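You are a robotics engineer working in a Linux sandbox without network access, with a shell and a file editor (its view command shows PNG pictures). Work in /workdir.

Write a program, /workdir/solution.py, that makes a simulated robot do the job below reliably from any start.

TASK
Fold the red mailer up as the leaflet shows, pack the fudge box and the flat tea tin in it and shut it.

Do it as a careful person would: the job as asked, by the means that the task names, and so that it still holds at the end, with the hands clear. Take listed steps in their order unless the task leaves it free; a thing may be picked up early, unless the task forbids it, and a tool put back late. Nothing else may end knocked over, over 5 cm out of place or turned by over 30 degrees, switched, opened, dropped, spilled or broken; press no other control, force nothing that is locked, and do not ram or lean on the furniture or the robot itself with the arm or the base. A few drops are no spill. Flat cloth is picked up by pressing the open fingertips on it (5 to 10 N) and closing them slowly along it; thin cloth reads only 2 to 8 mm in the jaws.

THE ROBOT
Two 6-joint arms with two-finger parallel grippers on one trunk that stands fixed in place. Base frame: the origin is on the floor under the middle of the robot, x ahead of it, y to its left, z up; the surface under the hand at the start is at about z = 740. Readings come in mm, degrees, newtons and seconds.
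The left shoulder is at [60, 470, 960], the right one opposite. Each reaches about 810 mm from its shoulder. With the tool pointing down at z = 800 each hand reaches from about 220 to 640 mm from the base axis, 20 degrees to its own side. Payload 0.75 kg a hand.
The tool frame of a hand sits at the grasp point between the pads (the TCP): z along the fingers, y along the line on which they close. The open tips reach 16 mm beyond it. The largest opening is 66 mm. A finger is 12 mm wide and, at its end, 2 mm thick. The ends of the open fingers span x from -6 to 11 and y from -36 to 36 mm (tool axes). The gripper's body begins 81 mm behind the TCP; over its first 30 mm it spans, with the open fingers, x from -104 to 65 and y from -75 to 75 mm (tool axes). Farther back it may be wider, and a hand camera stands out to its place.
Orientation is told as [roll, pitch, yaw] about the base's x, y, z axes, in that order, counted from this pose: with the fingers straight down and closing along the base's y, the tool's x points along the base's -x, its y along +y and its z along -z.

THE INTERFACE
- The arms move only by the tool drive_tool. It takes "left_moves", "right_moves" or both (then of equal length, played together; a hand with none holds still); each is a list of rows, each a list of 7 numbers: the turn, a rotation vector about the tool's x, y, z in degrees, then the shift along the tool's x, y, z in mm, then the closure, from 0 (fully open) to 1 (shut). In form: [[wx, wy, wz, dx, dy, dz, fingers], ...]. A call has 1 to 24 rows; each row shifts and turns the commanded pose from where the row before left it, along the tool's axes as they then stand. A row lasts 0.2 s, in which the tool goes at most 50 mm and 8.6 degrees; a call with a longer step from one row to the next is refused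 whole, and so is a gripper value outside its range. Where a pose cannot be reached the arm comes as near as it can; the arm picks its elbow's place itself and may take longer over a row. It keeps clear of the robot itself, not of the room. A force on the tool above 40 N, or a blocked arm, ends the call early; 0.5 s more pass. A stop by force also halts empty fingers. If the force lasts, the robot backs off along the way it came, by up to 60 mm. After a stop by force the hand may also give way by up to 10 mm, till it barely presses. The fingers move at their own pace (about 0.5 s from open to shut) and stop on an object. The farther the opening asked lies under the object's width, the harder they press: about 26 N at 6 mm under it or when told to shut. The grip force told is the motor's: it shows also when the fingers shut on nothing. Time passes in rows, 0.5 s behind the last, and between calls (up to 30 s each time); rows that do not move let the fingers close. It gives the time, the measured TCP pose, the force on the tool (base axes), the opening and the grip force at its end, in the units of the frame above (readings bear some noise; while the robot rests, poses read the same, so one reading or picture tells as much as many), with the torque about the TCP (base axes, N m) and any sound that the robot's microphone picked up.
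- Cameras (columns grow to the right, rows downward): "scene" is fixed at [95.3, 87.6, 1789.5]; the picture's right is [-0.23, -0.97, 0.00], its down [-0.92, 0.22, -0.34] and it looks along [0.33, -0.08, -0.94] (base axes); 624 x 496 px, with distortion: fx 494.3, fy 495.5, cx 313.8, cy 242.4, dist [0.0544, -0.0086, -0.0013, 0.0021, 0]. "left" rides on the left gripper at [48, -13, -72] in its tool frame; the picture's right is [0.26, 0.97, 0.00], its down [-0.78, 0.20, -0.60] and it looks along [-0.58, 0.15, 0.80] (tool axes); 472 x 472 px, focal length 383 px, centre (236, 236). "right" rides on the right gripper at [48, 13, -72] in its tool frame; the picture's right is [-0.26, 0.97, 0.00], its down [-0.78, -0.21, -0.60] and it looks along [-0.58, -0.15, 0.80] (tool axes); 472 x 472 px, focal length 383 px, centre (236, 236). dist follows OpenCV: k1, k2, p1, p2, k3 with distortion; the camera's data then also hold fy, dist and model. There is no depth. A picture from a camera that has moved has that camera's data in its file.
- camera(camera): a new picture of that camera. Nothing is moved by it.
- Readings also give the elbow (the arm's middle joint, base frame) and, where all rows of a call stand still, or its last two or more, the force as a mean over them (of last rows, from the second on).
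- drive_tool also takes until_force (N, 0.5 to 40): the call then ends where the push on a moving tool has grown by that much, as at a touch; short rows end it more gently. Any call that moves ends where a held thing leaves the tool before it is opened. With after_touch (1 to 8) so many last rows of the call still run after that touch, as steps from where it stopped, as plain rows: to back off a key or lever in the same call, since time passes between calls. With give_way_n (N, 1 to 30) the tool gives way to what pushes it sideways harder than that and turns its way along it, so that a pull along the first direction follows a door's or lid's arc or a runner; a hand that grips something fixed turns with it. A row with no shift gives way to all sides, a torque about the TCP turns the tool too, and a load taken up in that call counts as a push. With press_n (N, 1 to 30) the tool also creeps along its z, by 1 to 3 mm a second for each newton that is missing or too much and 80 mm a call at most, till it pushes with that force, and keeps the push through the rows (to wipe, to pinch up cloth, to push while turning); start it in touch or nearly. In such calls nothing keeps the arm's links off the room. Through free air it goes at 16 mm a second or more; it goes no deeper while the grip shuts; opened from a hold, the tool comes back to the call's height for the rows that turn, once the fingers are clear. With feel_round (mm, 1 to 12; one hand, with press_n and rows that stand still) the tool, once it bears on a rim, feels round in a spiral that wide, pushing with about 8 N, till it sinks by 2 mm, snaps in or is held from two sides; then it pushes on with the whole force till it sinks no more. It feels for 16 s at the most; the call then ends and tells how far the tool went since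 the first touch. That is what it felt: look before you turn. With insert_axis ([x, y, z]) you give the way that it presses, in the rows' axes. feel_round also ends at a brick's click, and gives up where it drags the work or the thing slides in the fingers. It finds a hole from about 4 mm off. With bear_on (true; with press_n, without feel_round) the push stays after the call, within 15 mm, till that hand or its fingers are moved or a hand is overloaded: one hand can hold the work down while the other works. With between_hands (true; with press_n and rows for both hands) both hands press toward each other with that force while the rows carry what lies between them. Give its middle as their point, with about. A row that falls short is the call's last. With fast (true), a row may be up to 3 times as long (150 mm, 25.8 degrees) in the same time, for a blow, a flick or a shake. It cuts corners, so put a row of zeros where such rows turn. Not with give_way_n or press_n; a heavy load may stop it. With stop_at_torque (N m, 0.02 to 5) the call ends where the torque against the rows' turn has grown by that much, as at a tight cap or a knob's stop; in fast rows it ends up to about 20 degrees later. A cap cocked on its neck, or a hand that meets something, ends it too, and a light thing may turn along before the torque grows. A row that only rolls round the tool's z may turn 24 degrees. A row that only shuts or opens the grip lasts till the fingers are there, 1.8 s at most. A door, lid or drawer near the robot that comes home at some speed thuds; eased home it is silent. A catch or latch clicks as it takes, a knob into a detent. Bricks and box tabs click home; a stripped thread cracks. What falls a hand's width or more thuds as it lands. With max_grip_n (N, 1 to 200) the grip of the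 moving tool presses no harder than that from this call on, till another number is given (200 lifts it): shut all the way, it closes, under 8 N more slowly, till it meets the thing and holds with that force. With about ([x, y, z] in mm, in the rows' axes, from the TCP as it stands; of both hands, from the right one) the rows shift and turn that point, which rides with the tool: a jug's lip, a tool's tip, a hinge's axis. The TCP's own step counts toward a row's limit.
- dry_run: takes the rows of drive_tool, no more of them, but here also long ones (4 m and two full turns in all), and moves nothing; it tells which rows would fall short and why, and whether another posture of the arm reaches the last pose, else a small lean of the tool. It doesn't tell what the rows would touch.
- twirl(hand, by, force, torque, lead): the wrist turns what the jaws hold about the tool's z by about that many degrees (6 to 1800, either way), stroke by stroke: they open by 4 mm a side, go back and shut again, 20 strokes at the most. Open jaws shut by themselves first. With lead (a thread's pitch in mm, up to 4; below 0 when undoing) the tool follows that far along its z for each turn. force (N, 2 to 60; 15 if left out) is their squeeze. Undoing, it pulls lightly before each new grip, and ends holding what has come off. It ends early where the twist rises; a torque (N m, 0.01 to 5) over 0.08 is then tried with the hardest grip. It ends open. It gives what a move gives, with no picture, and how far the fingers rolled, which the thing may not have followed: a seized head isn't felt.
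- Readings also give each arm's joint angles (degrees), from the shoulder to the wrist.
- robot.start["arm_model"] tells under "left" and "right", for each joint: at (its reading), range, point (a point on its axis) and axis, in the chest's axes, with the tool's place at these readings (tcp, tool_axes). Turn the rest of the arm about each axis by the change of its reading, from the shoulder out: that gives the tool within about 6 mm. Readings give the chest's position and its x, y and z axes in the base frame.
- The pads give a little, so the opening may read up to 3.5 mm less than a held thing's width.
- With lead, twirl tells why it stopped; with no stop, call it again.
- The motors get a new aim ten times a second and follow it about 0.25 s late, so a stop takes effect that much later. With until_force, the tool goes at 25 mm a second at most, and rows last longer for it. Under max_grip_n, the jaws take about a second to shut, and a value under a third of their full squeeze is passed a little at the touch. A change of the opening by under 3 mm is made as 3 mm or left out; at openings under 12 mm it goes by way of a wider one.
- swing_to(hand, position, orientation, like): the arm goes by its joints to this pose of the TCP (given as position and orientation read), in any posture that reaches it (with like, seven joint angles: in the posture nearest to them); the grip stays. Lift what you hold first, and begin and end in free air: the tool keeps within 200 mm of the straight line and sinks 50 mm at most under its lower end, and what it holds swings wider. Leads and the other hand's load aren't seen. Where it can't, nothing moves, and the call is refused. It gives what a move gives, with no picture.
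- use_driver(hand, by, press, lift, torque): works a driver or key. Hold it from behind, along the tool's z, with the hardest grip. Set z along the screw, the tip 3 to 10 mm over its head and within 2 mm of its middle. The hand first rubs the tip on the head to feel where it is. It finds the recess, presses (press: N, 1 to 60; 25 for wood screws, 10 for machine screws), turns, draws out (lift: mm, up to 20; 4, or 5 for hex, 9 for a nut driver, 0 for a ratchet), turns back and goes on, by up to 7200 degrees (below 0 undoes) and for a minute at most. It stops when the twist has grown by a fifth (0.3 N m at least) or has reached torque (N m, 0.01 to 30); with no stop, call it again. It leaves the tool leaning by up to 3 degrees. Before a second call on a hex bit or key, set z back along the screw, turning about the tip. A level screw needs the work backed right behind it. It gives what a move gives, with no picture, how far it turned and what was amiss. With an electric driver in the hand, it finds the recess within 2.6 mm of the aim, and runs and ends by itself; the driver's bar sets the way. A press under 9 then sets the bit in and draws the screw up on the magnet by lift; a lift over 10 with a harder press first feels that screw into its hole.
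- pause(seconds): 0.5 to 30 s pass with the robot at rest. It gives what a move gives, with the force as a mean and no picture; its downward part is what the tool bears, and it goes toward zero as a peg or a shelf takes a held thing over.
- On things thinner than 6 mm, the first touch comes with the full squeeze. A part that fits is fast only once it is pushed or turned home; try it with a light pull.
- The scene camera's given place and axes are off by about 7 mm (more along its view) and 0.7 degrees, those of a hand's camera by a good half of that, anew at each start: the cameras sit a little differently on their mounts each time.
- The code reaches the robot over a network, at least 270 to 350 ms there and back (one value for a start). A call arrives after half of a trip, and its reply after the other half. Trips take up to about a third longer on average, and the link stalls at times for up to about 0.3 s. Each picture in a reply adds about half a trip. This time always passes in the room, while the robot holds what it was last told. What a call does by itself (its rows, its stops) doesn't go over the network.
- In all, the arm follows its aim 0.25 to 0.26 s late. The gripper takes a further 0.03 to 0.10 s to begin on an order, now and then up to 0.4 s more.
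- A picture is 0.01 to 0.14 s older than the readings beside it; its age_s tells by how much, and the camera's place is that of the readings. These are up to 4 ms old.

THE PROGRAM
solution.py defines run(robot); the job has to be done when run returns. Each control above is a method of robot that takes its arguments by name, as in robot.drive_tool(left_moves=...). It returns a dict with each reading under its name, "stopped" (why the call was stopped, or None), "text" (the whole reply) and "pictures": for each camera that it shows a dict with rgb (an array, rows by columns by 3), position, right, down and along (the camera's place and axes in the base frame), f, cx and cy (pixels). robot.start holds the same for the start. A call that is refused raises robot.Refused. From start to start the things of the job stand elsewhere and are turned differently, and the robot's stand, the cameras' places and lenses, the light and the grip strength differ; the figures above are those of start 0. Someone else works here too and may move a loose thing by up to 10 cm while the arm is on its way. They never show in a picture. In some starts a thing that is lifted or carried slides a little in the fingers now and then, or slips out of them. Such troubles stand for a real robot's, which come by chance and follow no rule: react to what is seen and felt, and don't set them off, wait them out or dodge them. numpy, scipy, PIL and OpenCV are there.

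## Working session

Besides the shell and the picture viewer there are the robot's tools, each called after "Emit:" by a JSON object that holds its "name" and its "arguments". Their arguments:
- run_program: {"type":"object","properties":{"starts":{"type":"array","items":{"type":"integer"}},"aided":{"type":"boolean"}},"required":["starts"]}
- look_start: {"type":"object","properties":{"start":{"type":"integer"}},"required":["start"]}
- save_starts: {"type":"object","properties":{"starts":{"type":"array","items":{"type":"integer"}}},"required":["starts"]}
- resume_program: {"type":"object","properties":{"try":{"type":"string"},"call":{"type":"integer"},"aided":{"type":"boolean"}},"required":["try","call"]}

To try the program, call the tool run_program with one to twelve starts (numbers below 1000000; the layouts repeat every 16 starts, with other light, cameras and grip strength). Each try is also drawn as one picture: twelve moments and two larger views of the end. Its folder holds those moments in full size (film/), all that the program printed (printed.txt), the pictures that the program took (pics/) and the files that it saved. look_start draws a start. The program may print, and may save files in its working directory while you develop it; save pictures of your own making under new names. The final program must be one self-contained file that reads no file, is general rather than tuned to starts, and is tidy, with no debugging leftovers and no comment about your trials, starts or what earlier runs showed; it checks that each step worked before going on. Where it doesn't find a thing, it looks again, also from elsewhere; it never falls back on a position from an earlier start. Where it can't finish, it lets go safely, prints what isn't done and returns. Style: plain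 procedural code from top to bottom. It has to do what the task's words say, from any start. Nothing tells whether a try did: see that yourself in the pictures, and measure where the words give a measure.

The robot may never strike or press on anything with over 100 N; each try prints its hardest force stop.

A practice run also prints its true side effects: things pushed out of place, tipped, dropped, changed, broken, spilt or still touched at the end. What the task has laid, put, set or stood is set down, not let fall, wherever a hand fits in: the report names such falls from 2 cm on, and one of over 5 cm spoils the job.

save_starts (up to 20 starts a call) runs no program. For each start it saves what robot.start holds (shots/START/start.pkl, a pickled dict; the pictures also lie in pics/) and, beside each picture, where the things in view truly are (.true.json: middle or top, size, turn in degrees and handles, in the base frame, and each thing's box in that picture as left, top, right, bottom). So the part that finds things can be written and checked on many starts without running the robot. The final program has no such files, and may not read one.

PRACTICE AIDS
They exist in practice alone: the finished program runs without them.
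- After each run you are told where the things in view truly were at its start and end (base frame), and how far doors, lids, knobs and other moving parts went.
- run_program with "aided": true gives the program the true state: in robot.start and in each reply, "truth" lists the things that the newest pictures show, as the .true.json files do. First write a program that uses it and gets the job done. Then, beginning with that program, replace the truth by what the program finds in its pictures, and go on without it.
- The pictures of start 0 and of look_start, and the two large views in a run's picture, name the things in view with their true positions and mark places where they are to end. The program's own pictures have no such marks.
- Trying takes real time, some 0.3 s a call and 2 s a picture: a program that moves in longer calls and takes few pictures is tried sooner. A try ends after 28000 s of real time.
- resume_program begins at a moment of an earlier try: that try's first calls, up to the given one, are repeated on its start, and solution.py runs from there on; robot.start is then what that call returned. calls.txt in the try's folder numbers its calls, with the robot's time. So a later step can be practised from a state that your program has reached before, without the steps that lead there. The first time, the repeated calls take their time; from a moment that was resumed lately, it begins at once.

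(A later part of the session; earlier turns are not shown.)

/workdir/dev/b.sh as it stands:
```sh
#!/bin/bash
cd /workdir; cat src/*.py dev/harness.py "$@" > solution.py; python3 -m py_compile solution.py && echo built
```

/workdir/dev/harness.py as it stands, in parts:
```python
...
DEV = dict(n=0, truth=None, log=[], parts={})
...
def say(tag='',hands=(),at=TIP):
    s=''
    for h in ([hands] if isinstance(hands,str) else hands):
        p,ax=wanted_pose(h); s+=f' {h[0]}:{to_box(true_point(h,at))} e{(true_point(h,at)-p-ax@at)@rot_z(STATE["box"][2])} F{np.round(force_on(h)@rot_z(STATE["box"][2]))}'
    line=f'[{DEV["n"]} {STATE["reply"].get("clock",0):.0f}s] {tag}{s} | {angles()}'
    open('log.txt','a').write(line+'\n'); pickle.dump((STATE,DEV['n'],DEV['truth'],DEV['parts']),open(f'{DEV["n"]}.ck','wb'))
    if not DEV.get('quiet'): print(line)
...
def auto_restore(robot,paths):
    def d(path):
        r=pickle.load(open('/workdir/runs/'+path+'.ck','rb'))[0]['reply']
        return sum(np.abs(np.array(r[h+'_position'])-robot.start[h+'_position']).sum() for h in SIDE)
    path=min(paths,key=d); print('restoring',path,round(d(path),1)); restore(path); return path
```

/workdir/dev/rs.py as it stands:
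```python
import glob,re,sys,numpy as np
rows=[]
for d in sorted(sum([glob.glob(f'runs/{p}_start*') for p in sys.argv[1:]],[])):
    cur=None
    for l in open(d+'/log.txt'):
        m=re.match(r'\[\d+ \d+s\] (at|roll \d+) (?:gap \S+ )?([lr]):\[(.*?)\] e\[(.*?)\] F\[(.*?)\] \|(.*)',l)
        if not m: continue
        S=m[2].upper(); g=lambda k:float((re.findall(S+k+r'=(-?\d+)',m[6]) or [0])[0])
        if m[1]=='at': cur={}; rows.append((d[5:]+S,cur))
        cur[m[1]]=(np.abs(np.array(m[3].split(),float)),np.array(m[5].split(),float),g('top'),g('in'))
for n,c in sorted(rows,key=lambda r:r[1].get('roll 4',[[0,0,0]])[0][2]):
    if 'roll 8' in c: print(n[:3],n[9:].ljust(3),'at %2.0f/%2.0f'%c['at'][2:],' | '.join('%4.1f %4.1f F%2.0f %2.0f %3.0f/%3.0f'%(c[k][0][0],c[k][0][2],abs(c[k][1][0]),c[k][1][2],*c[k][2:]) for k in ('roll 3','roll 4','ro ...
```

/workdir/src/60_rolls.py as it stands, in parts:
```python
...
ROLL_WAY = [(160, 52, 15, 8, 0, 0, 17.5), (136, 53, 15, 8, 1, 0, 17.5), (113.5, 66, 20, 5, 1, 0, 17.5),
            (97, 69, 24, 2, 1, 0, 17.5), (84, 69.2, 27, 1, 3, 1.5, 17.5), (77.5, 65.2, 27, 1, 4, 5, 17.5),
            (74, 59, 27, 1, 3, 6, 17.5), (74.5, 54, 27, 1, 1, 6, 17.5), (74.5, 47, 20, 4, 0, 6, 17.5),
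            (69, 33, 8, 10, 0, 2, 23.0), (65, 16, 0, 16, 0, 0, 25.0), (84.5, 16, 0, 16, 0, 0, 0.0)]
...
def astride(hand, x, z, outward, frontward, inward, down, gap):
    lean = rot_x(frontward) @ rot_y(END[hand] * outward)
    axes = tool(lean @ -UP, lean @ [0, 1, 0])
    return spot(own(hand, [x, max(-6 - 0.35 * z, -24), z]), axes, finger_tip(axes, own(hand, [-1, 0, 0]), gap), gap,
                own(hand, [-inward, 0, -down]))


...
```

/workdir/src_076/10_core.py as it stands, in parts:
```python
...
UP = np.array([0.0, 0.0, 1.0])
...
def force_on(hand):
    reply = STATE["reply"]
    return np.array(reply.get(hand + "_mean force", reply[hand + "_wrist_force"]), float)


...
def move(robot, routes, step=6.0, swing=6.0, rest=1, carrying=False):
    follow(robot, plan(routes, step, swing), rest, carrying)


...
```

```bash
cd /workdir; python3 dev/rs.py 078; for s in 68 72 74; do echo "== $s"; awk '/DONE rolling the right/{f=1} f' runs/078_start$s/log.txt | grep -E "\] (at|roll|AGAIN|hold|shut|light|slide|pressed|rolled)|~~|!!" | sed -E 's/\b(B|F|Rbe|Rfe|Rin|Rout|Rtop|LID|TUCK)=[-0-9]+ ?//g; s/ box [-0-9]+ .*//' | cut -c1-150 | head -42; done
```

```text
078 72R at 30/ 2 99.0 69.1 F 3  1  30/  2 | 85.7 68.3 F 3  2  30/  2 | 80.1 64.3 F 8  8  66/  3 | 77.9 60.5 F15 17  90/  8 |  97/ 64
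078 66L at  7/21 95.0 69.3 F 3  1   7/ 19 | 84.8 68.4 F11  5  23/ 29 | 76.0 64.2 F 4  6  62/ 28 | 73.6 57.3 F 4  7  85/ 33 |  99/ 62
078 71L at  0/29 97.9 69.7 F 2  1   0/ 27 | 86.2 68.7 F 9  5  14/ 37 | 78.5 65.3 F 6  6  50/ 39 | 74.4 58.1 F 4  6  74/ 45 |  98/ 62
078 65L at  2/31 96.7 68.8 F 3  0   0/ 27 | 84.9 68.9 F11  6  14/ 34 | 79.2 64.9 F 9  7  62/ 35 | 73.0 57.7 F 3  6  81/ 44 |  98/ 62
078 77L at  3/34 97.1 69.5 F 3  1   2/ 28 | 86.0 68.9 F 8  4  12/ 39 | 77.0 65.1 F 6  6  48/ 44 | 73.8 58.9 F 4  7  68/ 50 |  98/ 62
078 65R at  4/28 99.1 69.3 F 3 -0   4/ 26 | 87.3 69.1 F 6  4  11/ 30 | 78.4 65.2 F 6  6  54/ 36 | 74.4 57.1 F 2  6  83/ 40 |  91/ 69
078 66R at 47/21 97.5 69.1 F 2  1  49/ 21 | 83.5 69.1 F 3  2  52/ 21 | 75.9 63.1 F 3  4  75/ 25 | 74.9 56.1 F 7 10  94/ 38 |  98/ 63
078 71R at  6/30 98.3 69.0 F 3  1   6/ 25 | 86.3 69.1 F 7  3  12/ 27 | 79.1 64.3 F 8  8  62/ 32 | 74.6 56.8 F 2  3  86/ 47 |  93/ 67
078 74R at  5/28 98.8 70.1 F 2  2   5/ 26 | 86.5 69.1 F 7  3  13/ 31 | 79.2 65.2 F 6  7  54/ 36 | 74.0 57.1 F 1  6  83/ 41 |  91/ 70
078 67L at  5/26 98.2 69.1 F 3  0   5/ 24 | 86.3 69.2 F11  4  16/ 32 | 80.8 64.6 F 9  8  63/ 34 | 73.8 57.3 F 3  6  84/ 39 |  99/ 60
078 67R at  3/32 98.8 69.6 F 3  2   2/ 28 | 87.0 69.4 F 6  4   7/ 29 | 79.5 64.8 F 8  7  56/ 36 | 74.8 55.7 F 1  4  85/ 46 |  92/ 68
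078 70R at  9/22 97.6 70.1 F 3  2   8/ 20 | 85.4 69.5 F 7  2  15/ 24 | 79.2 65.0 F 6  8  53/ 30 | 72.9 57.8 F 3  8  83/ 35 |  92/ 68
078 68R at  4/28 98.1 70.1 F 3  1   4/ 27 | 85.7 69.6 F 7  3  11/ 33 | 77.5 65.5 F 6  7  49/ 42 | 73.1 57.4 F 1  5  80/ 42 |  91/ 69
078 73L at  0/32 97.6 70.7 F 3 -0   0/ 29 | 84.2 69.6 F 8  4  14/ 47 | 77.1 66.0 F 6  7  42/ 50 | 74.3 60.2 F 8 10  57/ 62 |  80/ 83
078 73R at  5/28 97.9 70.7 F 4  1   5/ 26 | 85.7 69.7 F 7  3  14/ 37 | 78.5 65.1 F 5  8  52/ 42 | 74.7 56.6 F 1  6  85/ 42 |  92/ 68
078 69L at  2/35 95.5 70.9 F 2 -0   0/ 31 | 84.6 69.8 F 8  3   9/ 43 | 78.7 65.8 F 7  8  38/ 53 | 73.5 59.2 F 2  8  62/ 56 |  98/ 62
078 75R at  9/20 98.0 70.5 F 3  1   9/ 18 | 86.3 69.9 F 7  3  15/ 21 | 79.7 65.4 F 8  7  55/ 28 | 74.4 58.5 F 2  8  85/ 32 |  92/ 70
078 75L at  2/33 99.6 70.2 F 3  2   2/ 29 | 86.4 69.9 F 7  3   9/ 36 | 79.6 65.6 F 6  8  46/ 44 | 74.0 58.6 F 2  6  73/ 47 |  98/ 62
078 69R at  5/30 98.5 69.7 F 2  1   4/ 28 | 86.8 70.0 F 4  2   7/ 28 | 80.1 66.3 F 8  7  38/ 43 | 74.7 58.4 F 1  6  78/ 43 |  90/ 70
078 77R at 33/ 2 99.0 69.5 F 2  0  32/  2 | 86.8 70.1 F 3  2  32/  2 | 79.5 64.8 F 5  8  63/  2 | 77.6 61.4 F11 16  83/  7 |  92/ 68
078 70L at  2/33 97.5 70.8 F 3  0   0/ 31 | 83.7 70.5 F 4  3   9/ 40 | 78.8 66.6 F 7  8  34/ 53 | 72.5 59.7 F 3  7  59/ 61 |  89/ 74
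== 68
[338 990s] hold r:[ 42.  -54.9  41. ] e[ 0.  -3.4 -0.5] F[-3.  3. 19.] | Lbe=86 Lfe=88
   ~~ 340 agree 0.92 box [381.6   1.  -88.2] err [ 0.3  0.4 -0. ] 
   ~~ 351 agree 0.92 box [381.2  -1.1 -88.5] err [ 0.5 -0.  -0.2] Lout=5(4) Ltop=16 Lin=17
   ~~ 363 agree 0.92 box [380.8  -1.4 -88.5] err [ 0.4 -0.3  0.5] Lout=45(45) Ltop=14 Lin=14
[366 1070s] at l:[-136.   -24.1   49.8] e[-0.  -0.1 -3.2] F[-3. -2.  1.] | Lbe=86 Lfe=88 Lin=30 Lout=57
[367 1072s] roll 2 gap 17.1 l:[-115.   -24.7   62.4] e[-1.5 -0.7 -3.6] F[-3. -2.  0.] | Lbe=87 Lfe=88 Lin=28 Lout=68
[368 1074s] roll 3 gap 17.1 l:[-96.9 -23.2  68.6] e[ 0.1  0.8 -3.9] F[-3. -2.  1.] | Lbe=89 Lfe=89 Lin=28 Lout=84
[369 1076s] roll 4 gap 16.5 l:[-86.2 -22.6  68.4] e[-2.2  1.4 -4.3] F[-10.  -6.   6.] | Lbe=92 Lfe=92 Lin=36 Lout=91 Ltop=14
[370 1078s] roll 5 gap 17.1 l:[-80.3 -22.4  63.7] e[-2.8  1.6 -5.1] F[-8. -1.  8.] | Lbe=94 Lfe=94 Lin=36 Lout=91 Ltop=66
[371 1079s] roll 6 gap 16.5 l:[-79.  -22.3  59.3] e[-5.   1.7 -3.3] F[-16.  -6.  15.] | Lbe=95 Lfe=95 Lin=36 Lout=91 Ltop=99
[372 1081s] roll 7 gap 16.5 l:[-78.4 -21.8  59. ] e[-3.9  2.2  5. ] F[-19.  -8.  32.] | Lbe=96 Lfe=96 Lin=41 Lout=91 Ltop=99
[373 1084s] AGAIN rolling the left side wall in the left inner wall does not go down | Lbe=86 Lfe=88 Lin=29 Lout=52 Ltop=55
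   ~~ 385 agree 0.88 box [380.   -2.9 -89.3] err [ 0.3 -0.6 -0.2] Ltop=44(55) Lin=41(29)
[389 1136s] hold r:[ 42.2 -52.6  40.6] e[ 0.2 -1.1 -0.9] F[ 2.  2. 20.] | Lbe=86 Lfe=88 Lin=29
   ~~ 391 agree 0.84 box [379.7  -3.1 -89.4] err [ 0.2 -0.6 -0.2] Ltop=43(54) Lin=39(29)
[394 1148s] at l:[-136.9  -23.3   50.7] e[-0.9  0.7 -2.3] F[-2. -3.  0.] | Lbe=86 Lfe=88 Lin=29 Lout=51 Ltop=55
[395 1151s] roll 2 gap 17.4 l:[-114.6  -23.6   63.1] e[-1.1  0.4 -2.9] F[-3. -3.  1.] | Lbe=86 Lfe=88 Lin=29 Lout=57 Ltop=55
[396 1153s] roll 3 gap 17.1 l:[-98.4 -22.9  68.3] e[-1.4  1.1 -3.6] F[-2. -3.  1.] | Lbe=87 Lfe=88 Lin=29 Lout=67 Ltop=56
[397 1155s] roll 4 gap 17.4 l:[-83.5 -22.6  69.6] e[ 0.5  1.4 -2.5] F[-3. -2.  2.] | Lbe=88 Lfe=88 Lin=29 Lout=78 Ltop=59
[398 1156s] roll 5 gap 16.8 l:[-74.7 -22.7  70.5] e[2.8 1.3 2.4] F[-3. -1. 11.] | Lbe=89 Lfe=89 Lin=29 Lout=87 Ltop=59
[399 1158s] roll 6 gap 17.1 l:[-70.1 -22.7  70.4] e[3.9 1.3 8.5] F[-12.  -8.  22.] | Lbe=94 Lfe=94 Lin=29 Lout=91 Ltop=75
   !! 400 stopped in row 3 (left hand): the force on the tool passed its limit at 44 N (the readings are from after the stop); the commanded pose is n
[400 1160s] AGAIN rolling the left side wall in a move was stopped (stopped in row 3 (left hand): the force on the tool passed its limit at 44 N (the 
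   ~~ 412 agree 0.89 box [380.1  -3.4 -89.5] err [-0.  -0.3 -0.3] Ltop=45(55) Lin=38(27)
[416 1210s] hold r:[ 40.9 -52.5  39.1] e[-1.1 -1.  -2.4] F[-3.  2. 19.] | Lbe=86 Lfe=88 Lin=27
   ~~ 418 agree 0.84 box [379.9  -3.3 -89.5] err [ 0.  -0.5 -0.3] Ltop=45(55) Lin=36(27)
[421 1222s] at l:[-134.3  -24.5   47.6] e[ 1.7 -0.5 -5.4] F[-2. -2.  1.] | Lbe=86 Lfe=88 Lin=27 Lout=52 Ltop=55
[422 1224s] roll 2 gap 17.1 l:[-114.5  -25.1   60.2] e[-1.  -1.1 -5.8] F[-3. -3.  0.] | Lbe=87 Lfe=88 Lin=27 Lout=63 Ltop=55
[423 1227s] roll 3 gap 17.4 l:[-96.8 -25.   70.2] e[ 0.2 -1.  -4.5] F[-2. -3.  0.] | Lbe=87 Lfe=88 Lin=27 Lout=66 Ltop=55
[424 1228s] roll 4 gap 17.1 l:[-83.7 -24.7  71.6] e[ 0.3 -0.7 -3.4] F[-4. -3.  5.] | Lbe=88 Lfe=88 Lin=28 Lout=75 Ltop=61
[425 1230s] roll 5 gap 16.8 l:[-74.  -25.1  70.9] e[ 3.5 -1.1 -0. ] F[-3. -1. 11.] | Lbe=89 Lfe=89 Lin=28 Lout=83 Ltop=86
[426 1232s] roll 6 gap 16.5 l:[-68.2 -24.7  69.8] e[ 5.8 -0.7  5.1] F[-6. -5. 18.] | Lbe=89 Lfe=89 Lin=25 Lout=88 Ltop=98
[427 1233s] roll 7 gap 15.9 l:[-66.3 -24.8  69.7] e[ 8.2 -0.8 15.7] F[-5. -6. 30.] | Lbe=90 Lfe=97 Lin=25 Lout=90 Ltop=98
[428 1237s] AGAIN rolling the left side wall in the left inner wall does not go down | Lbe=86 Lfe=88 Lin=26 Lout=52 Ltop=57
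   ~~ 440 agree 0.89 box [375.2  -8.2 -89.2] err [ 0.4 -0.3 -0.1] Ltop=47(57) Lin=36(26)
[444 1287s] hold r:[ 41.4 -52.8  36.9] e[-0.6 -1.3 -4.6] F[-3.  2. 19.] | Lbe=86 Lfe=88 Lin=26
   ~~ 446 agree 0.84 box [374.5  -7.1 -89.1] err [ 0.  -0.1  0.1] Ltop=47(56) Lin=35(26)
[449 1299s] at l:[-136.1  -26.5   49.5] e[-0.1 -2.5 -3.5] F[-2. -1.  1.] | Lbe=86 Lfe=88 Lin=26 Lout=51 Ltop=57
[450 1302s] roll 2 gap 17.4 l:[-113.7  -25.    60.9] e[-0.2 -1.  -5.1] F[-2. -2.  0.] | Lbe=87 Lfe=88 Lin=26 Lout=63 Ltop=57
[451 1304s] roll 3 gap 17.4 l:[-97.2 -25.9  70.7] e[-0.2 -1.9 -3.4] F[-3. -2.  2.] | Lbe=87 Lfe=88 Lin=26 Lout=65 Ltop=57
[452 1306s] roll 4 gap 17.4 l:[-81.1 -25.6  71.6] e[ 2.9 -1.6 -2.7] F[-4. -5.  4.] | Lbe=88 Lfe=88 Lin=27 Lout=76 Ltop=70
[453 1308s] roll 5 gap 16.8 l:[-73.3 -25.4  71. ] e[ 4.2 -1.4  0.7] F[-4. -3. 12.] | Lbe=89 Lfe=89 Lin=25 Lout=83 Ltop=87
== 72
[319 896s] hold r:[ 44.  -55.2  37. ] e[ 2.  -3.7 -4.5] F[ 0.  1. 21.] | Lbe=86 Lfe=88
   ~~ 321 agree 0.87 box [387.    1.1 -86.8] err [0.4 0.1 0.4] Lbe=91(86)
   ~~ 332 agree 0.88 box [387.3  -0.5 -87.1] err [-0.3 -0.7  0.1] Lout=5(6) Ltop=17 Lin=18
   ~~ 344 agree 0.86 box [387.   -0.1 -87.2] err [ 0.2 -0.9  0.1] Lout=46(46) Ltop=13 Lin=13
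[347 972s] at l:[-134.5  -24.1   49.6] e[ 1.5 -0.1 -3.4] F[-4. -2.  2.] | Lbe=86 Lfe=88 Lin=29 Lout=59
[348 974s] roll 2 gap 17.4 l:[-111.5  -25.1   62.8] e[ 2.  -1.1 -3.2] F[-4. -3.  1.] | Lbe=88 Lfe=88 Lin=26 Lout=73 Ltop=2
[349 976s] roll 3 gap 17.4 l:[-96.1 -23.6  68.6] e[ 0.9  0.4 -3.5] F[-3. -2.  1.] | Lbe=89 Lfe=89 Lin=26 Lout=86 Ltop=2
[350 978s] roll 4 gap 16.5 l:[-85.9 -23.   68.1] e[-1.9  1.  -4.2] F[-11.  -6.   6.] | Lbe=94 Lfe=94 Lin=34 Lout=91 Ltop=23
[351 980s] roll 5 gap 16.8 l:[-80.7 -22.7  63.1] e[-3.2  1.3 -5.2] F[-10.  -2.   8.] | Lbe=97 Lfe=97 Lin=34 Lout=91 Ltop=74
[352 981s] roll 6 gap 16.5 l:[-79.7 -22.8  59.5] e[-5.7  1.2 -2.6] F[-17.  -4.  16.] | Lbe=97 Lfe=98 Lin=34 Lout=91 Ltop=98
[353 983s] roll 7 gap 16.6 l:[-78.8 -22.   59. ] e[-4.3  2.   5. ] F[-20.  -8.  28.] | Lbe=97 Lfe=98 Lin=35 Lout=91 Ltop=99
[354 985s] AGAIN rolling the left side wall in the left inner wall does not go down | Lbe=86 Lfe=88 Lin=27 Lout=57 Ltop=56
   ~~ 366 agree 0.85 box [385.3  -5.2 -86.9] err [ 0.1 -0.2 -0.6] Ltop=42(54) Lin=39(26)
[370 1035s] hold r:[ 40.8 -52.2  37.5] e[-1.2 -0.7 -4. ] F[-5.  6. 10.] | Lbe=86 Lfe=88 Lin=26
   ~~ 372 agree 0.79 box [385.9  -6.1 -86.3] err [-0.1 -1.2 -0. ] Ltop=41(54) Lin=38(26)
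[374 1046s] at l:[-135.   -25.3   49.9] e[ 1.  -1.3 -3.1] F[-3. -1.  0.] | Lbe=86 Lfe=88 Lin=26 Lout=51 Ltop=54
[375 1048s] roll 2 gap 17.7 l:[-111.8  -24.7   61.1] e[ 1.7 -0.7 -4.9] F[-3. -3.  1.] | Lbe=87 Lfe=88 Lin=26 Lout=68 Ltop=54
[376 1050s] roll 3 gap 17.8 l:[-95.4 -25.1  70.3] e[ 1.6 -1.1 -3.6] F[-3. -3.  1.] | Lbe=87 Lfe=88 Lin=26 Lout=69 Ltop=55
[377 1052s] roll 4 gap 17.8 l:[-82.3 -24.9  71.8] e[ 1.7 -0.9 -2.3] F[-4. -3.  4.] | Lbe=88 Lfe=88 Lin=26 Lout=77 Ltop=59
[378 1054s] roll 5 gap 17.2 l:[-72.7 -25.2  71.3] e[ 4.8 -1.2  1.1] F[-3. -3. 10.] | Lbe=89 Lfe=89 Lin=26 Lout=85 Ltop=83
[379 1055s] roll 6 gap 17.1 l:[-66.5 -25.2  70.3] e[ 7.5 -1.2  6.3] F[-7. -6. 19.] | Lbe=90 Lfe=90 Lin=26 Lout=90 Ltop=99
   !! 380 stopped in row 4 (left hand): the force on the tool passed its limit at 42 N (the readings are from after the stop); the commanded pose is n
[380 1057s] AGAIN rolling the left side wall in a move was stopped (stopped in row 4 (left hand): the force on the tool passed its limit at 42 N (the 
   ~~ 392 agree 0.87 box [384.8  -6.8 -87. ] err [-0.2 -0.5 -0.7] Ltop=45(56) Lin=39(26)
[396 1105s] hold r:[ 41.  -52.8  38.3] e[-1.  -1.3 -3.2] F[-2.  1. 17.] | Lbe=86 Lfe=88 Lin=26
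   ~~ 398 agree 0.80 box [385.1  -8.1 -86.7] err [ 0.2 -1.8 -0.4] Ltop=44(57) Lin=38(26)
[400 1115s] at l:[-135.6  -25.9   49.3] e[ 0.4 -1.9 -3.7] F[-3. -2.  0.] | Lbe=86 Lfe=88 Lin=26 Lout=52 Ltop=56
[401 1117s] roll 2 gap 17.8 l:[-114.2  -24.8   62.4] e[-0.7 -0.8 -3.6] F[-3. -2.  1.] | Lbe=87 Lfe=88 Lin=26 Lout=62 Ltop=56
[402 1119s] roll 3 gap 17.8 l:[-97.9 -25.3  70.1] e[-0.9 -1.3 -2.5] F[-3. -3.  1.] | Lbe=87 Lfe=88 Lin=26 Lout=67 Ltop=57
[403 1121s] roll 4 gap 17.8 l:[-82.7 -25.3  71.4] e[ 1.3 -1.3 -1.4] F[-3. -3.  5.] | Lbe=88 Lfe=88 Lin=27 Lout=79 Ltop=62
[404 1123s] roll 5 gap 17.1 l:[-73.3 -25.4  71.6] e[ 4.2 -1.4  2.9] F[-3. -2. 13.] | Lbe=89 Lfe=89 Lin=27 Lout=87 Ltop=72
[405 1124s] roll 6 gap 17.4 l:[-69.2 -25.2  70.6] e[ 4.8 -1.2  8.1] F[-9. -6. 20.] | Lbe=90 Lfe=90 Lin=27 Lout=90 Ltop=96
[406 1126s] roll 7 gap 17.0 l:[-69.  -24.9  70.4] e[ 5.5 -0.9 16.4] F[-10.  -6.  34.] | Lbe=91 Lfe=91 Lin=27 Lout=91 Ltop=99
[407 1129s] AGAIN rolling the left side wall in the left inner wall does not go down | Lbe=86 Lfe=88 Lin=26 Lout=54 Ltop=59
   ~~ 419 agree 0.84 box [383.7  -9.7 -87.1] err [ 0.3 -0.5  0.1] Ltop=46(57) Lin=38(26)
[423 1177s] hold r:[ 40.4 -51.8  36.6] e[-1.6 -0.3 -4.9] F[-3.  2. 14.] | Lbe=86 Lfe=88 Lin=26
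   ~~ 425 agree 0.76 box [385.  -10.5 -86.6] err [ 0.1 -1.3 -0.3] Ltop=45(57) Lin=36(26)
[427 1188s] at l:[-136.2  -24.8   49.9] e[-0.2 -0.8 -3.1] F[-3. -3.  0.] | Lbe=86 Lfe=88 Lin=26 Lout=51 Ltop=57
[428 1191s] roll 2 gap 17.8 l:[-113.2  -24.8   62.3] e[ 0.3 -0.8 -3.7] F[-2. -3.  0.] | Lbe=87 Lfe=88 Lin=26 Lout=63 Ltop=57
[429 1193s] roll 3 gap 17.8 l:[-95.5 -24.2  69.7] e[ 1.5 -0.2 -3. ] F[-2. -2.  2.] | Lbe=87 Lfe=88 Lin=26 Lout=67 Ltop=59
[430 1195s] roll 4 gap 17.7 l:[-82.9 -24.1  71.7] e[ 1.1 -0.1 -1.1] F[-4. -2.  5.] | Lbe=88 Lfe=88 Lin=26 Lout=77 Ltop=65
[431 1196s] roll 5 gap 17.2 l:[-74.7 -24.2  71.1] e[ 2.8 -0.2  2.3] F[-2. -0. 11.] | Lbe=89 Lfe=89 Lin=26 Lout=84 Ltop=85
== 74
   ~~ 362 agree 0.90 box [383.5  -2.2 -90.9] err [ 0.5  1.1 -0.2] 
[366 1065s] hold r:[ 42.7 -52.3  39.8] e[ 0.7 -0.8 -1.7] F[ 0.  1. 22.] | Lbe=85 Lfe=88
   ~~ 368 agree 0.90 box [382.8  -1.9 -91. ] err [-0.5  1.3 -0.2] 
   ~~ 379 agree 0.87 box [382.7  -3.4 -91.5] err [-0.7  0.9  0.2] Lout=5(0) Ltop=18 Lin=20
   ~~ 391 agree 0.90 box [383.3  -3.6 -91.7] err [-0.6  1.3  0. ] Lout=46(46) Ltop=14 Lin=15
[394 1142s] at l:[-135.6  -24.2   51.2] e[ 0.4 -0.2 -1.8] F[-3. -2.  2.] | Lbe=86 Lfe=89 Lin=35 Lout=54
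[395 1144s] roll 2 gap 17.7 l:[-112.4  -24.7   65.8] e[ 1.1 -0.7 -0.2] F[-3. -2.  2.] | Lbe=88 Lfe=89 Lin=32 Lout=70
[396 1146s] roll 3 gap 17.7 l:[-96.8 -23.5  68. ] e[ 0.2  0.5 -1.3] F[-3. -3.  2.] | Lbe=89 Lfe=89 Lin=32 Lout=84
[397 1148s] roll 4 gap 17.1 l:[-85.2 -23.5  68. ] e[-1.2  0.5 -1.4] F[-9. -4.  5.] | Lbe=92 Lfe=92 Lin=41 Lout=91 Ltop=14
[398 1150s] roll 5 gap 17.7 l:[-79.2 -23.1  63.3] e[-1.7  0.9 -2.1] F[-9. -1.  8.] | Lbe=94 Lfe=94 Lin=42 Lout=91 Ltop=66
[399 1151s] roll 6 gap 17.1 l:[-77.9 -22.7  58.8] e[-3.9  1.3 -0.4] F[-14.  -5.  16.] | Lbe=95 Lfe=95 Lin=40 Lout=91 Ltop=99
[400 1153s] roll 7 gap 17.7 l:[-78.  -22.4  58.4] e[-3.5  1.6  4.4] F[-13.  -2.  25.] | Lbe=96 Lfe=96 Lin=42 Lout=91 Ltop=99
[401 1156s] AGAIN rolling the left side wall in the left inner wall does not go down | Lbe=85 Lfe=89 Lin=32 Lout=52 Ltop=54
   ~~ 413 agree 0.86 box [382.1  -8.9 -93.2] err [ 0.2  0.6 -0.4] Ltop=44(54) Lin=41(32)
[417 1208s] hold r:[ 42.  -52.2  38. ] e[-0.  -0.7 -3.5] F[-4.  2. 18.] | Lbe=85 Lfe=89 Lin=32
   ~~ 419 agree 0.84 box [381.5  -7.9 -93.3] err [-0.2  0.6 -0.5] Ltop=44(54) Lin=38(32)
[422 1220s] at l:[-135.7  -26.9   55. ] e[ 0.3 -2.9  2. ] F[-2. -2.  0.] | Lbe=85 Lfe=89 Lin=32 Lout=51 Ltop=54
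[423 1222s] roll 2 gap 17.1 l:[-111.5  -24.9   65.3] e[ 2.  -0.9 -0.7] F[-2. -2.  1.] | Lbe=86 Lfe=89 Lin=32 Lout=54 Ltop=54
[424 1225s] roll 3 gap 17.1 l:[-96.2 -24.9  69.7] e[ 0.8 -0.9  0.1] F[-2. -4.  1.] | Lbe=87 Lfe=89 Lin=32 Lout=63 Ltop=55
[425 1227s] roll 4 gap 17.1 l:[-81.6 -24.3  71.9] e[ 2.4 -0.3  2.1] F[-3. -1.  3.] | Lbe=88 Lfe=89 Lin=32 Lout=75 Ltop=62
[426 1228s] roll 5 gap 16.4 l:[-73.5 -24.4  70.9] e[ 4.  -0.4  5.1] F[-4. -2. 11.] | Lbe=89 Lfe=89 Lin=27 Lout=82 Ltop=85
[427 1230s] roll 6 gap 16.1 l:[-66.8 -24.4  69.6] e[ 7.2 -0.4  9.9] F[-1. -3. 15.] | Lbe=89 Lfe=89 Lin=24 Lout=88 Ltop=98
[428 1231s] roll 7 gap 15.2 l:[-66.9 -24.2  69.3] e[ 7.6 -0.2 15.3] F[-1. -2. 28.] | Lbe=90 Lfe=90 Lin=24 Lout=88 Ltop=98
[429 1234s] AGAIN rolling the left side wall in the left inner wall does not go down | Lbe=86 Lfe=89 Lin=27 Lout=52 Ltop=57
   ~~ 441 agree 0.85 box [377.9 -17.  -92.6] err [0.6 0.5 0.1] Ltop=46(56) Lin=37(27)
   ~~ 451 agree 0.86 box [382.1   0.7 -90.9] err [ 0.   1.  -0.2] Ltop=47(56) Lin=35(27)
[455 1321s] hold r:[ 41.  -51.   34.5] e[-1.   0.5 -7. ] F[-2.  1. 21.] | Lbe=85 Lfe=89 Lin=27
   ~~ 457 agree 0.82 box [382.6   0.9 -91.2] err [-0.2  1.4 -0.4] Lbe=80(85) Ltop=47(57) Lin=32(27)
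[460 1332s] at l:[-135.6  -23.5   53.8] e[0.4 0.5 0.8] F[-2. -2.  1.] | Lbe=85 Lfe=89 Lin=27 Lout=50 Ltop=56
[461 1335s] roll 2 gap 17.1 l:[-112.7  -24.3   66.2] e[ 0.8 -0.3  0.2] F[-2. -2.  1.] | Lbe=86 Lfe=89 Lin=27 Lout=51 Ltop=56
[462 1337s] roll 3 gap 17.1 l:[-96.6 -24.5  69.7] e[ 0.4 -0.5  0.9] F[-3. -3.  1.] | Lbe=87 Lfe=89 Lin=29 Lout=63 Ltop=57
[463 1339s] roll 4 gap 17.1 l:[-81.7 -24.6  71.6] e[ 2.3 -0.6  2.6] F[-4. -1.  4.] | Lbe=88 Lfe=89 Lin=31 Lout=73 Ltop=67
[464 1340s] roll 5 gap 16.7 l:[-75.3 -24.5  69.8] e[ 2.2 -0.5  4.8] F[-4. -2. 12.] | Lbe=88 Lfe=89 Lin=19 Lout=77 Ltop=89
[465 1342s] roll 6 gap 16.4 l:[-69.1 -24.2  69.6] e[ 4.9 -0.2 10.8] F[-5. -5. 18.] | Lbe=89 Lfe=98 Lin=11 Lout=83 Ltop=94
[466 1344s] roll 7 gap 15.8 l:[-68.6 -24.   69.4] e[ 5.9 -0.  15.4] F[-3. -4. 25.] | Lbe=89 Lfe=100 Lin=8 Lout=84 Ltop=95
[467 1346s] AGAIN rolling the left side wall in the left inner wall does not go down | Lbe=86 Lfe=89 Lin=26 Lout=52 Ltop=57
   ~~ 479 agree 0.84 box [382.1  -6.6 -91.6] err [0.1 0.9 0.1] Ltop=49(56) Lin=32(26)
[483 1397s] hold r:[ 40.4 -49.4  33.2] e[-1.6  2.1 -8.3] F[-2.  1. 20.] | Lbe=86 Lfe=89 Lin=26
   ~~ 485 agree 0.81 box [383.9  -6.7 -91.4] err [-0.3  0.8 -0.7] Lbe=80(86) Ltop=49(56)
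[488 1409s] at l:[-135.9  -24.9   52.9] e[ 0.1 -0.9 -0.1] F[-2. -3.  2.] | Lbe=86 Lfe=89 Lin=26 Lout=51 Ltop=56
[489 1412s] roll 2 gap 17.7 l:[-113.9  -24.6   66. ] e[-0.4 -0.6 -0. ] F[-2. -3.  1.] | Lbe=86 Lfe=89 Lin=26 Lout=51 Ltop=56
[490 1414s] roll 3 gap 17.7 l:[-95.9 -23.4  70. ] e[1.1 0.6 1. ] F[-2. -3.  1.] | Lbe=87 Lfe=89 Lin=30 Lout=62 Ltop=58
```

```bash
cd /workdir; cat > dev/e.py <<'EOF'
def main(robot):
    CASES={'078_start68/371':-3.6,'078_start72/352':-3.2,'078_start74/399':-0.2,'076_start48/434':-2.8,'076_start50/331':-1.5}
    path=auto_restore(robot,list(CASES)); sunk=CASES[path]; hand='right' if '50' in path else 'left'
    DEV['terse']=1
    route=[astride(hand,*row) for row in ROLL_WAY]
    move(robot,{hand:[astride(hand,74,64-sunk,27,1,0,0,17.5)]},step=2); say('hop',hand,route[6]['at'])
    for row in range(6,12):
        goal=route[row]
        move(robot,{hand:[dict(goal,point=goal['point']-(row<7)*sunk*UP)]},step=4); say(f'roll {row}',hand,goal['at'])
        if np.linalg.norm(force_on(hand))>27: break
EOF
dev/b.sh dev/e.py
```

```text
built
```

Emit:
{"name": "resume_program", "arguments": {"try": "078_start68", "call": 371, "aided": true}}

```text
start 68: the program ran to its end; ended at 1092 s after 7 calls; force stops 0; side effects: gift mailer front is still touched; gift mailer left side is still touched; gift mailer left inner is still touched; picture: runs/079_start68/film.png
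truly, at the start (base frame, mm): red mailer middle [342.0, 28.0, 741.0], turned -88.0 degrees; fudge box middle [316.0, 317.0, 748.0], turned 43.0 degrees; red mailer inside top [346.0, 28.0, 743.0], turned -88.0 degrees; flat tea tin middle [387.0, -285.0, 748.0], turned -154.0 degrees; red mailer left outer wall middle [338.0, 145.0, 741.0], turned to -0.0 degrees (shut 90.0, open 0.0); red mailer left wall top middle [337.0, 177.0, 741.0], turned to -0.0 degrees (shut 90.0, open 0.0); red mailer left front ear middle [259.0, 132.0, 741.0], turned to -0.0 degrees (shut 90.0, open 0.0); red mailer left inner wall middle [336.0, 209.0, 741.0], turned to -0.0 degrees (shut 90.0, open 0.0); red mailer left back ear middle [417.0, 138.0, 741.0], turned to 0.0 degrees (shut 90.0, open 0.0); red mailer front wall middle [262.0, 25.0, 741.0], turned to 0.0 degrees (shut 90.0, open 0.0); red mailer back wall middle [423.0, 30.0, 741.0], turned to -0.0 degrees (shut 90.0, open 0.0); red mailer left lid wing middle [498.0, 131.0, 741.0], turned to 0.0 degrees (shut 90.0, open 0.0); red mailer lid middle [502.0, 33.0, 741.0], turned to -0.0 degrees (shut 90.0, open 0.0); red mailer right front ear middle [267.0, -83.0, 741.0], turned to -0.0 degrees (shut 90.0, open 0.0); red mailer right outer wall middle [346.0, -90.0, 741.0], turned to -0.0 degrees (shut 90.0, open 0.0); red mailer right wall top middle [347.0, -122.0, 741.0], turned to -0.0 degrees (shut 90.0, open 0.0)
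truly, at the end (base frame, mm): red mailer middle [382.0, 0.0, 741.0], turned -89.0 degrees; fudge box middle [325.0, 385.0, 748.0], turned 56.0 degrees; red mailer inside top [386.0, 0.0, 743.0], turned -89.0 degrees; flat tea tin middle [383.0, -387.0, 748.0], turned -169.0 degrees; red mailer left inner wall middle [380.0, 82.0, 773.0], turned to 108.6 degrees (shut 90.0, open 0.0); red mailer left outer wall middle [380.0, 89.0, 771.0], turned to 89.9 degrees (shut 90.0, open 0.0); red mailer left wall top middle [380.0, 85.0, 801.0], turned to 71.5 degrees (shut 90.0, open 0.0); red mailer left back ear middle [410.0, 86.0, 770.0], turned to 89.5 degrees (shut 90.0, open 0.0); red mailer front wall middle [330.0, -1.0, 770.0], turned to 88.9 degrees (shut 90.0, open 0.0); red mailer right inner wall middle [384.0, -81.0, 771.0], turned to 84.8 degrees (shut 90.0, open 0.0); red mailer right back ear middle [414.0, -84.0, 770.0], turned to 89.4 degrees (shut 90.0, open 0.0); red mailer left lid wing middle [433.0, 99.0, 850.0], turned to 0.0 degrees (shut 90.0, open 0.0); red mailer back wall middle [434.0, 1.0, 771.0], turned to 88.8 degrees (shut 90.0, open 0.0); red mailer right lid wing middle [438.0, -97.0, 850.0], turned to 0.1 degrees (shut 90.0, open 0.0); red mailer lid middle [436.0, 1.0, 849.0], turned to 0.3 degrees (shut 90.0, open 0.0); red mailer tuck flap middle [437.0, 1.0, 925.0], turned to -0.0 degrees (shut 90.0, open 0.0)
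truly, parts that move: red mailer left outer wall turns from 90 (shut) to 0 (open) degrees: -0 at the start, -4 to 90.7 on the way, 89.9 at the end; red mailer left wall top turns from 90 (shut) to 0 (open) degrees: -0 at the start, -4 to 98.6 on the way, 71.5 at the end; red mailer left front ear turns from 90 (shut) to 0 (open) degrees: -0 at the start, -27 to 166.1 on the way, 89.5 at the end; red mailer left inner wall turns from 90 (shut) to 0 (open) degrees: -0 at the start, -0 to 108.7 on the way, 108.6 at the end; red mailer left back ear turns from 90 (shut) to 0 (open) degrees: 0 at the start, -23.9 to 162.6 on the way, 89.5 at the end; red mailer front wall turns from 90 (shut) to 0 (open) degrees: 0 at the start, 0 to 146.2 on the way, 88.9 at the end; red mailer back wall turns from 90 (shut) to 0 (open) degrees: -0 at the start, -0 to 145.2 on the way, 88.8 at the end; red mailer left lid wing turns from 90 (shut) to 0 (open) degrees: 0 at the start, 0 to 0.1 on the way, 0 at the end
restoring 078_start68/371 0.6
[372 1081s] hop l:[-75.  -23.4  65.1] e[-1.   0.6 -2.5] F[-0.  0. -2.] | F=90 Lin=32 Ltop=62 box 382 0 742 yaw -89 tilt 0
[373 1083s] roll 6 l:[-75.2 -24.9  55.7] e[-1.2 -0.9 -6.9] F[-1.  2.  4.] | F=90 Lin=40 box 382 0 742 yaw -89 tilt 0
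[374 1085s] roll 7 l:[-75.7 -26.4  48.5] e[-1.2 -2.4 -5.5] F[4. 3. 5.] | F=90 Lin=57 Ltop=98 box 381 0 742 yaw -89 tilt 0
[375 1086s] roll 8 l:[-74.3 -26.4  40.9] e[ 0.2 -3.9 -6.1] F[ 2. -2.  6.] | F=90 Lin=62 Ltop=98 box 381 0 741 yaw -89 tilt 0
[376 1088s] roll 9 l:[-68.6 -19.8  30. ] e[ 0.4 -2.3 -3. ] F[-1. -2.  3.] | F=90 Lin=62 Ltop=98 box 381 0 741 yaw -89 tilt 0
[377 1090s] roll 10 l:[-64.4 -11.7  17.2] e[ 0.6 -0.1  1.2] F[-5. -3.  5.] | B=89 F=90 Lin=62 Ltop=98 box 381 0 741 yaw -89 tilt 0
[378 1092s] roll 11 l:[-84.4 -10.9  19.3] e[0.1 0.7 3.3] F[ 2. -0.  1.] | F=89 Lin=109 Ltop=72 box 382 0 741 yaw -89 tilt 0
```

Emit:
{"name": "resume_program", "arguments": {"try": "078_start72", "call": 352, "aided": true}}

```text
start 72: the program ran to its end; ended at 994 s after 7 calls; force stops 0; side effects: gift mailer front is still touched; gift mailer left side is still touched; gift mailer left inner is still touched; picture: runs/080_start72/film.png
truly, at the start (base frame, mm): red mailer middle [331.0, 123.0, 741.0], turned -105.0 degrees; fudge box middle [254.0, 383.0, 748.0], turned 62.0 degrees; red mailer inside top [335.0, 122.0, 743.0], turned -105.0 degrees; flat tea tin middle [335.0, -294.0, 748.0], turned 162.0 degrees; red mailer left inner wall middle [377.0, 298.0, 741.0], turned to -0.0 degrees (shut 90.0, open 0.0); red mailer left wall top middle [369.0, 268.0, 741.0], turned to -0.0 degrees (shut 90.0, open 0.0); red mailer left back ear middle [435.0, 207.0, 741.0], turned to 0.0 degrees (shut 90.0, open 0.0); red mailer left outer wall middle [361.0, 236.0, 741.0], turned to -0.0 degrees (shut 90.0, open 0.0); red mailer right inner wall middle [285.0, -53.0, 741.0], turned to -0.0 degrees (shut 90.0, open 0.0); red mailer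 right wall top middle [293.0, -22.0, 741.0], turned to -0.0 degrees (shut 90.0, open 0.0); red mailer left lid wing middle [510.0, 177.0, 741.0], turned to 0.0 degrees (shut 90.0, open 0.0); red mailer right outer wall middle [301.0, 9.0, 741.0], turned to -0.0 degrees (shut 90.0, open 0.0); red mailer left front ear middle [282.0, 247.0, 741.0], turned to -0.0 degrees (shut 90.0, open 0.0); red mailer right back ear middle [380.0, -1.0, 741.0], turned to 0.0 degrees (shut 90.0, open 0.0); red mailer right front ear middle [227.0, 39.0, 741.0], turned to -0.0 degrees (shut 90.0, open 0.0); red mailer back wall middle [409.0, 102.0, 741.0], turned to -0.0 degrees (shut 90.0, open 0.0)
truly, at the end (base frame, mm): red mailer middle [390.0, 1.0, 741.0], turned -88.0 degrees; fudge box middle [254.0, 383.0, 748.0], turned 62.0 degrees; red mailer inside top [394.0, 2.0, 743.0], turned -88.0 degrees; flat tea tin middle [334.0, -384.0, 748.0], turned 147.0 degrees; red mailer left inner wall middle [386.0, 83.0, 774.0], turned to 109.4 degrees (shut 90.0, open 0.0); red mailer left wall top middle [386.0, 86.0, 801.0], turned to 70.7 degrees (shut 90.0, open 0.0); red mailer left back ear middle [416.0, 88.0, 770.0], turned to 89.5 degrees (shut 90.0, open 0.0); red mailer front wall middle [338.0, -1.0, 770.0], turned to 90.2 degrees (shut 90.0, open 0.0); red mailer left lid wing middle [439.0, 102.0, 850.0], turned to 0.1 degrees (shut 90.0, open 0.0); red mailer back wall middle [442.0, 4.0, 771.0], turned to 88.8 degrees (shut 90.0, open 0.0); red mailer right lid wing middle [447.0, -94.0, 850.0], turned to 0.2 degrees (shut 90.0, open 0.0); red mailer lid middle [443.0, 4.0, 849.0], turned to 0.1 degrees (shut 90.0, open 0.0); red mailer tuck flap middle [445.0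, 4.0, 925.0], turned to -0.0 degrees (shut 90.0, open 0.0); mailer leaflet middle [748.0, 129.0, 873.0], turned -87.0 degrees
truly, parts that move: red mailer left inner wall turns from 90 (shut) to 0 (open) degrees: -0 at the start, -0 to 109.4 on the way, 109.4 at the end; red mailer left wall top turns from 90 (shut) to 0 (open) degrees: -0 at the start, -3.8 to 99.5 on the way, 70.7 at the end; red mailer left back ear turns from 90 (shut) to 0 (open) degrees: 0 at the start, -24 to 162.8 on the way, 89.5 at the end; red mailer left outer wall turns from 90 (shut) to 0 (open) degrees: -0 at the start, -4.5 to 90.8 on the way, 90 at the end; red mailer right inner wall turns from 90 (shut) to 0 (open) degrees: -0 at the start, -8.1 to 109.9 on the way, 84.7 at the end; red mailer right wall top turns from 90 (shut) to 0 (open) degrees: -0 at the start, -0 to 97.5 on the way, 94.6 at the end; red mailer left lid wing turns from 90 (shut) to 0 (open) degrees: 0 at the start, 0 to 0.1 on the way, 0.1 at the end; red mailer right outer wall turns from 90 (shut) to 0 (open) degrees: -0 at the start, -0.2 to 90.8 on the way, 89.5 at the end
restoring 078_start72/352 0.7
[353 983s] hop l:[-74.3 -23.2  62.7] e[-0.3  0.8 -4.5] F[-4.  0. -3.] | F=90 Lin=31 Ltop=71 box 389 2 742 yaw -87 tilt 0
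[354 985s] roll 6 l:[-75.  -24.   54.7] e[-1.  -0.  -7.5] F[-1.  2.  6.] | F=90 Lin=42 Ltop=98 box 389 2 742 yaw -87 tilt 0
[355 986s] roll 7 l:[-74.  -24.5  48.7] e[ 0.5 -0.5 -5.3] F[ 0. -0. 11.] | F=90 Lin=54 Ltop=100 box 389 2 741 yaw -87 tilt 0
[356 988s] roll 8 l:[-73.  -23.8  42.9] e[ 1.5 -1.3 -4.1] F[-2. -4. 10.] | F=90 Lin=59 Ltop=100 box 389 2 741 yaw -87 tilt 0
[357 990s] roll 9 l:[-68.1 -19.7  29.6] e[ 0.9 -2.2 -3.4] F[-1. -2.  2.] | F=90 Lin=59 Ltop=98 box 389 2 741 yaw -87 tilt 0
[358 992s] roll 10 l:[-64.6 -12.5  18. ] e[ 0.4 -0.9  2. ] F[-8. -5.  8.] | B=89 F=90 Lin=62 Ltop=98 box 389 2 741 yaw -87 tilt 0
[359 994s] roll 11 l:[-84.5 -11.6  18.1] e[0.  0.  2.1] F[-1. -0.  5.] | F=90 Lin=109 Ltop=71 box 390 1 741 yaw -88 tilt 0
```

```bash
cd /workdir; sed -n '/^# The way of the inner/,/^def press_top/p' src/60_rolls.py; grep -nE "AGAIN|\] at |\] roll [4-7]" runs/078_start66/log.txt | sed -E 's/\b(B|F|Lbe|Lfe|LID|TUCK)=[-0-9]+ ?//g; s/ box [-0-9]+ .*//' | cut -c1-150 | head -14
```

```text
# The way of the inner fingertip over a side wall. Columns: its distance from the mailer's middle and its height, the
# tool's lean outward and to the front, the push inward and downward, and the opening. Bearing close to the crease, the
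# fingertip draws the narrow wall top along, which would else leave the whole fold to the inner wall's crease.
ROLL_WAY = [(160, 52, 15, 8, 0, 0, 17.5), (136, 53, 15, 8, 1, 0, 17.5), (113.5, 66, 20, 5, 1, 0, 17.5),
            (97, 69, 24, 2, 1, 0, 17.5), (84, 69.2, 27, 1, 3, 1.5, 17.5), (77.5, 65.2, 27, 1, 4, 5, 17.5),
            (74, 59, 27, 1, 3, 6, 17.5), (74.5, 54, 27, 1, 1, 6, 17.5), (74.5, 47, 20, 4, 0, 6, 17.5),
            (69, 33, 8, 10, 0, 2, 23.0), (65, 16, 0, 16, 0, 0, 25.0), (84.5, 16, 0, 16, 0, 0, 0.0)]
# A wall that has been rolled in and has sprung out again is stood up by the outer finger.
SECOND_ROLL_WAY = [(112, 58, 21, 5, 0, 0, 52.0), (80, 63, 23, 3, 1, 0, 52.0), (46, 65, 25, 2, 2, 0, 50.0),
                   (66, 64, 27, 1, 2, 0, 27.0), (77, 60, 27, 1, 2, 6, 15.0)] + ROLL_WAY[7:]
# One that stands, with its tab not quite home, is taken from above.
STANDING_WAY = [(72, z, 0, 16, 0, 0, 26.0) for z in (78, 50, 16)] + ROLL_WAY[-1:]


def astride(hand, x, z, outward, frontward, inward, down, gap):
    lean = rot_x(frontward) @ rot_y(END[hand] * outward)
    axes = tool(lean @ -UP, lean @ [0, 1, 0])
    return spot(own(hand, [x, max(-6 - 0.35 * z, -24), z]), axes, finger_tip(axes, own(hand, [-1, 0, 0]), gap), gap,
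                own(hand, [-inward, 0, -down]))


def pinch_side(robot, hand):
    """Wipes an inner wall down with the open jaws, pinches it against the outer one and lets go again."""
    outer, top, inner = (STATE["folds"][part] for part in side_parts(hand))
    way = ROLL_WAY if top + inner < 85 else SECOND_ROLL_WAY if outer < 80 else STANDING_WAY
    route = [astride(hand, *row) for row in way]
    travel(robot, hand, shifted(route[0], back=40))
    move(robot, {hand: route[:2]}, step=8, rest=0)
    say("at", hand, route[0]["at"])
    move(robot, {hand: [route[2]]}, step=4)
    say(f"roll 2 gap {opening(hand)}", hand, route[2]["at"])
    sunk = np.clip(lag(hand)[2], -6, 6)
    for row, goal in enumerate(route[3:]):
        move(robot, {hand: [dict(goal, point=goal["point"] - (row < 4) * sunk * UP)]}, step=4)
        say(f"roll {row + 3} gap {opening(hand)}", hand, goal["at"])
        if lag(hand)[2] > 12 or np.linalg.norm(force_on(hand)) > 27:
            move(robot, {hand: [shifted(here(hand)), shifted(astride(hand, *ROLL_WAY[4]), 25 * UP, gap=30.0)]}, rest=0)
            raise Failed(f"the {hand} inner wall does not go down")
    squeeze(robot, hand, 0.0)
    say(f"shut {opening(hand)}", hand)
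    limit_grip(robot, hand, 7)
    say(f"light {opening(hand)} {STATE['reply'][hand + '_grasp_force']}", hand)
    for z, down in ((14, 5), (11, 10), (9, 13)):
        move(robot, {hand: [astride(hand, 84.5, z, 0, 16, 0, down, 0.0)]}, step=1.5, rest=2)
        say(f"slide {opening(hand)} {STATE['reply'][hand + '_grasp_force']}", hand)
    limit_grip(robot, hand)
    move(robot, {hand: [astride(hand, 72, z, 0, 16, 0, 0, 26.0) for z in (15, 78)]}, step=8, rest=0)


def press_top(robot, hand):
114:[369 1060s] at r:[136.  -25.3  52.9] e[-0.  -1.3 -0.1] F[ 3. -1.  0.] | Rbe=86 Rfe=89 Rin=23 Rout=59 Rtop=6
117:[372 1067s] roll 4 gap 16.8 r:[ 86.5 -23.   69. ] e[ 2.5  1.  -0.5] F[10. -3.  5.] | Rbe=97 Rfe=109 Rin=25 Rout=91 Rtop=17
118:[373 1068s] roll 5 gap 17.4 r:[ 80.7 -23.   64.2] e[ 3.2  1.  -1.4] F[ 9. -1.  8.] | Rbe=97 Rfe=111 Rin=27 Rout=91 Rtop=68
119:[374 1070s] roll 6 gap 17.0 r:[ 79.5 -22.6  61.5] e[5.5 1.4 2.2] F[17. -6. 20.] | Rbe=98 Rfe=112 Rin=23 Rout=91 Rtop=87
120:[375 1071s] roll 7 gap 17.8 r:[ 79.5 -22.5  61.3] e[5.  1.5 7.3] F[15. -5. 26.] | Rbe=98 Rfe=112 Rin=21 Rout=91 Rtop=88
121:[376 1075s] AGAIN rolling the right side wall in the right inner wall does not go down | Rbe=87 Rfe=89 Rin=21 Rout=62 Rtop=51
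127:[408 1168s] at r:[136.6 -26.3  52.3] e[ 0.6 -2.3 -0.7] F[ 2. -2. -0.] | Rbe=86 Rfe=88 Rin=21 Rout=51 Rtop=47
130:[411 1175s] roll 4 gap 17.6 r:[ 83.5 -25.5  69.1] e[-0.5 -1.5 -0.5] F[ 3. -2.  2.] | Rbe=89 Rfe=89 Rin=21 Rout=86 Rtop=52
131:[412 1176s] roll 5 gap 17.8 r:[ 75.9 -26.6  63.1] e[-1.6 -2.6 -2.5] F[ 3. -0.  4.] | Rbe=90 Rfe=90 Rin=25 Rout=90 Rtop=75
132:[413 1178s] roll 6 gap 16.4 r:[ 74.9 -27.8  56.1] e[ 0.9 -3.8 -3.3] F[ 7. -4. 10.] | Rbe=90 Rfe=90 Rin=38 Rout=90 Rtop=94
133:[414 1180s] roll 7 gap 17.4 r:[ 75.9 -29.5  49.3] e[ 1.4 -5.5 -4.7] F[-3.  3.  4.] | Rbe=90 Rfe=89 Rin=55 Rout=89 Rtop=97
162:[468 1332s] at l:[-134.1  -22.9   50.6] e[ 1.9  1.1 -2.4] F[-2. -2.  1.] | Lin=21 Lout=60 Ltop=7 Rbe=89 Rin=85 Rout=90 Rtop=95
165:[471 1339s] roll 4 gap 16.6 l:[-84.8 -22.5  68.4] e[-0.8  1.5 -4.1] F[-11.  -4.   5.] | Lin=29 Lout=90 Ltop=23 Rbe=89 Rin=85 Rout=90 Rtop=95
166:[472 1340s] roll 5 gap 17.4 l:[-76.  -23.   64.2] e[ 1.5  1.  -4.2] F[-4. -1.  6.] | Lin=28 Lout=90 Ltop=62 Rbe=89 Rin=85 Rout=90 Rtop=95
```

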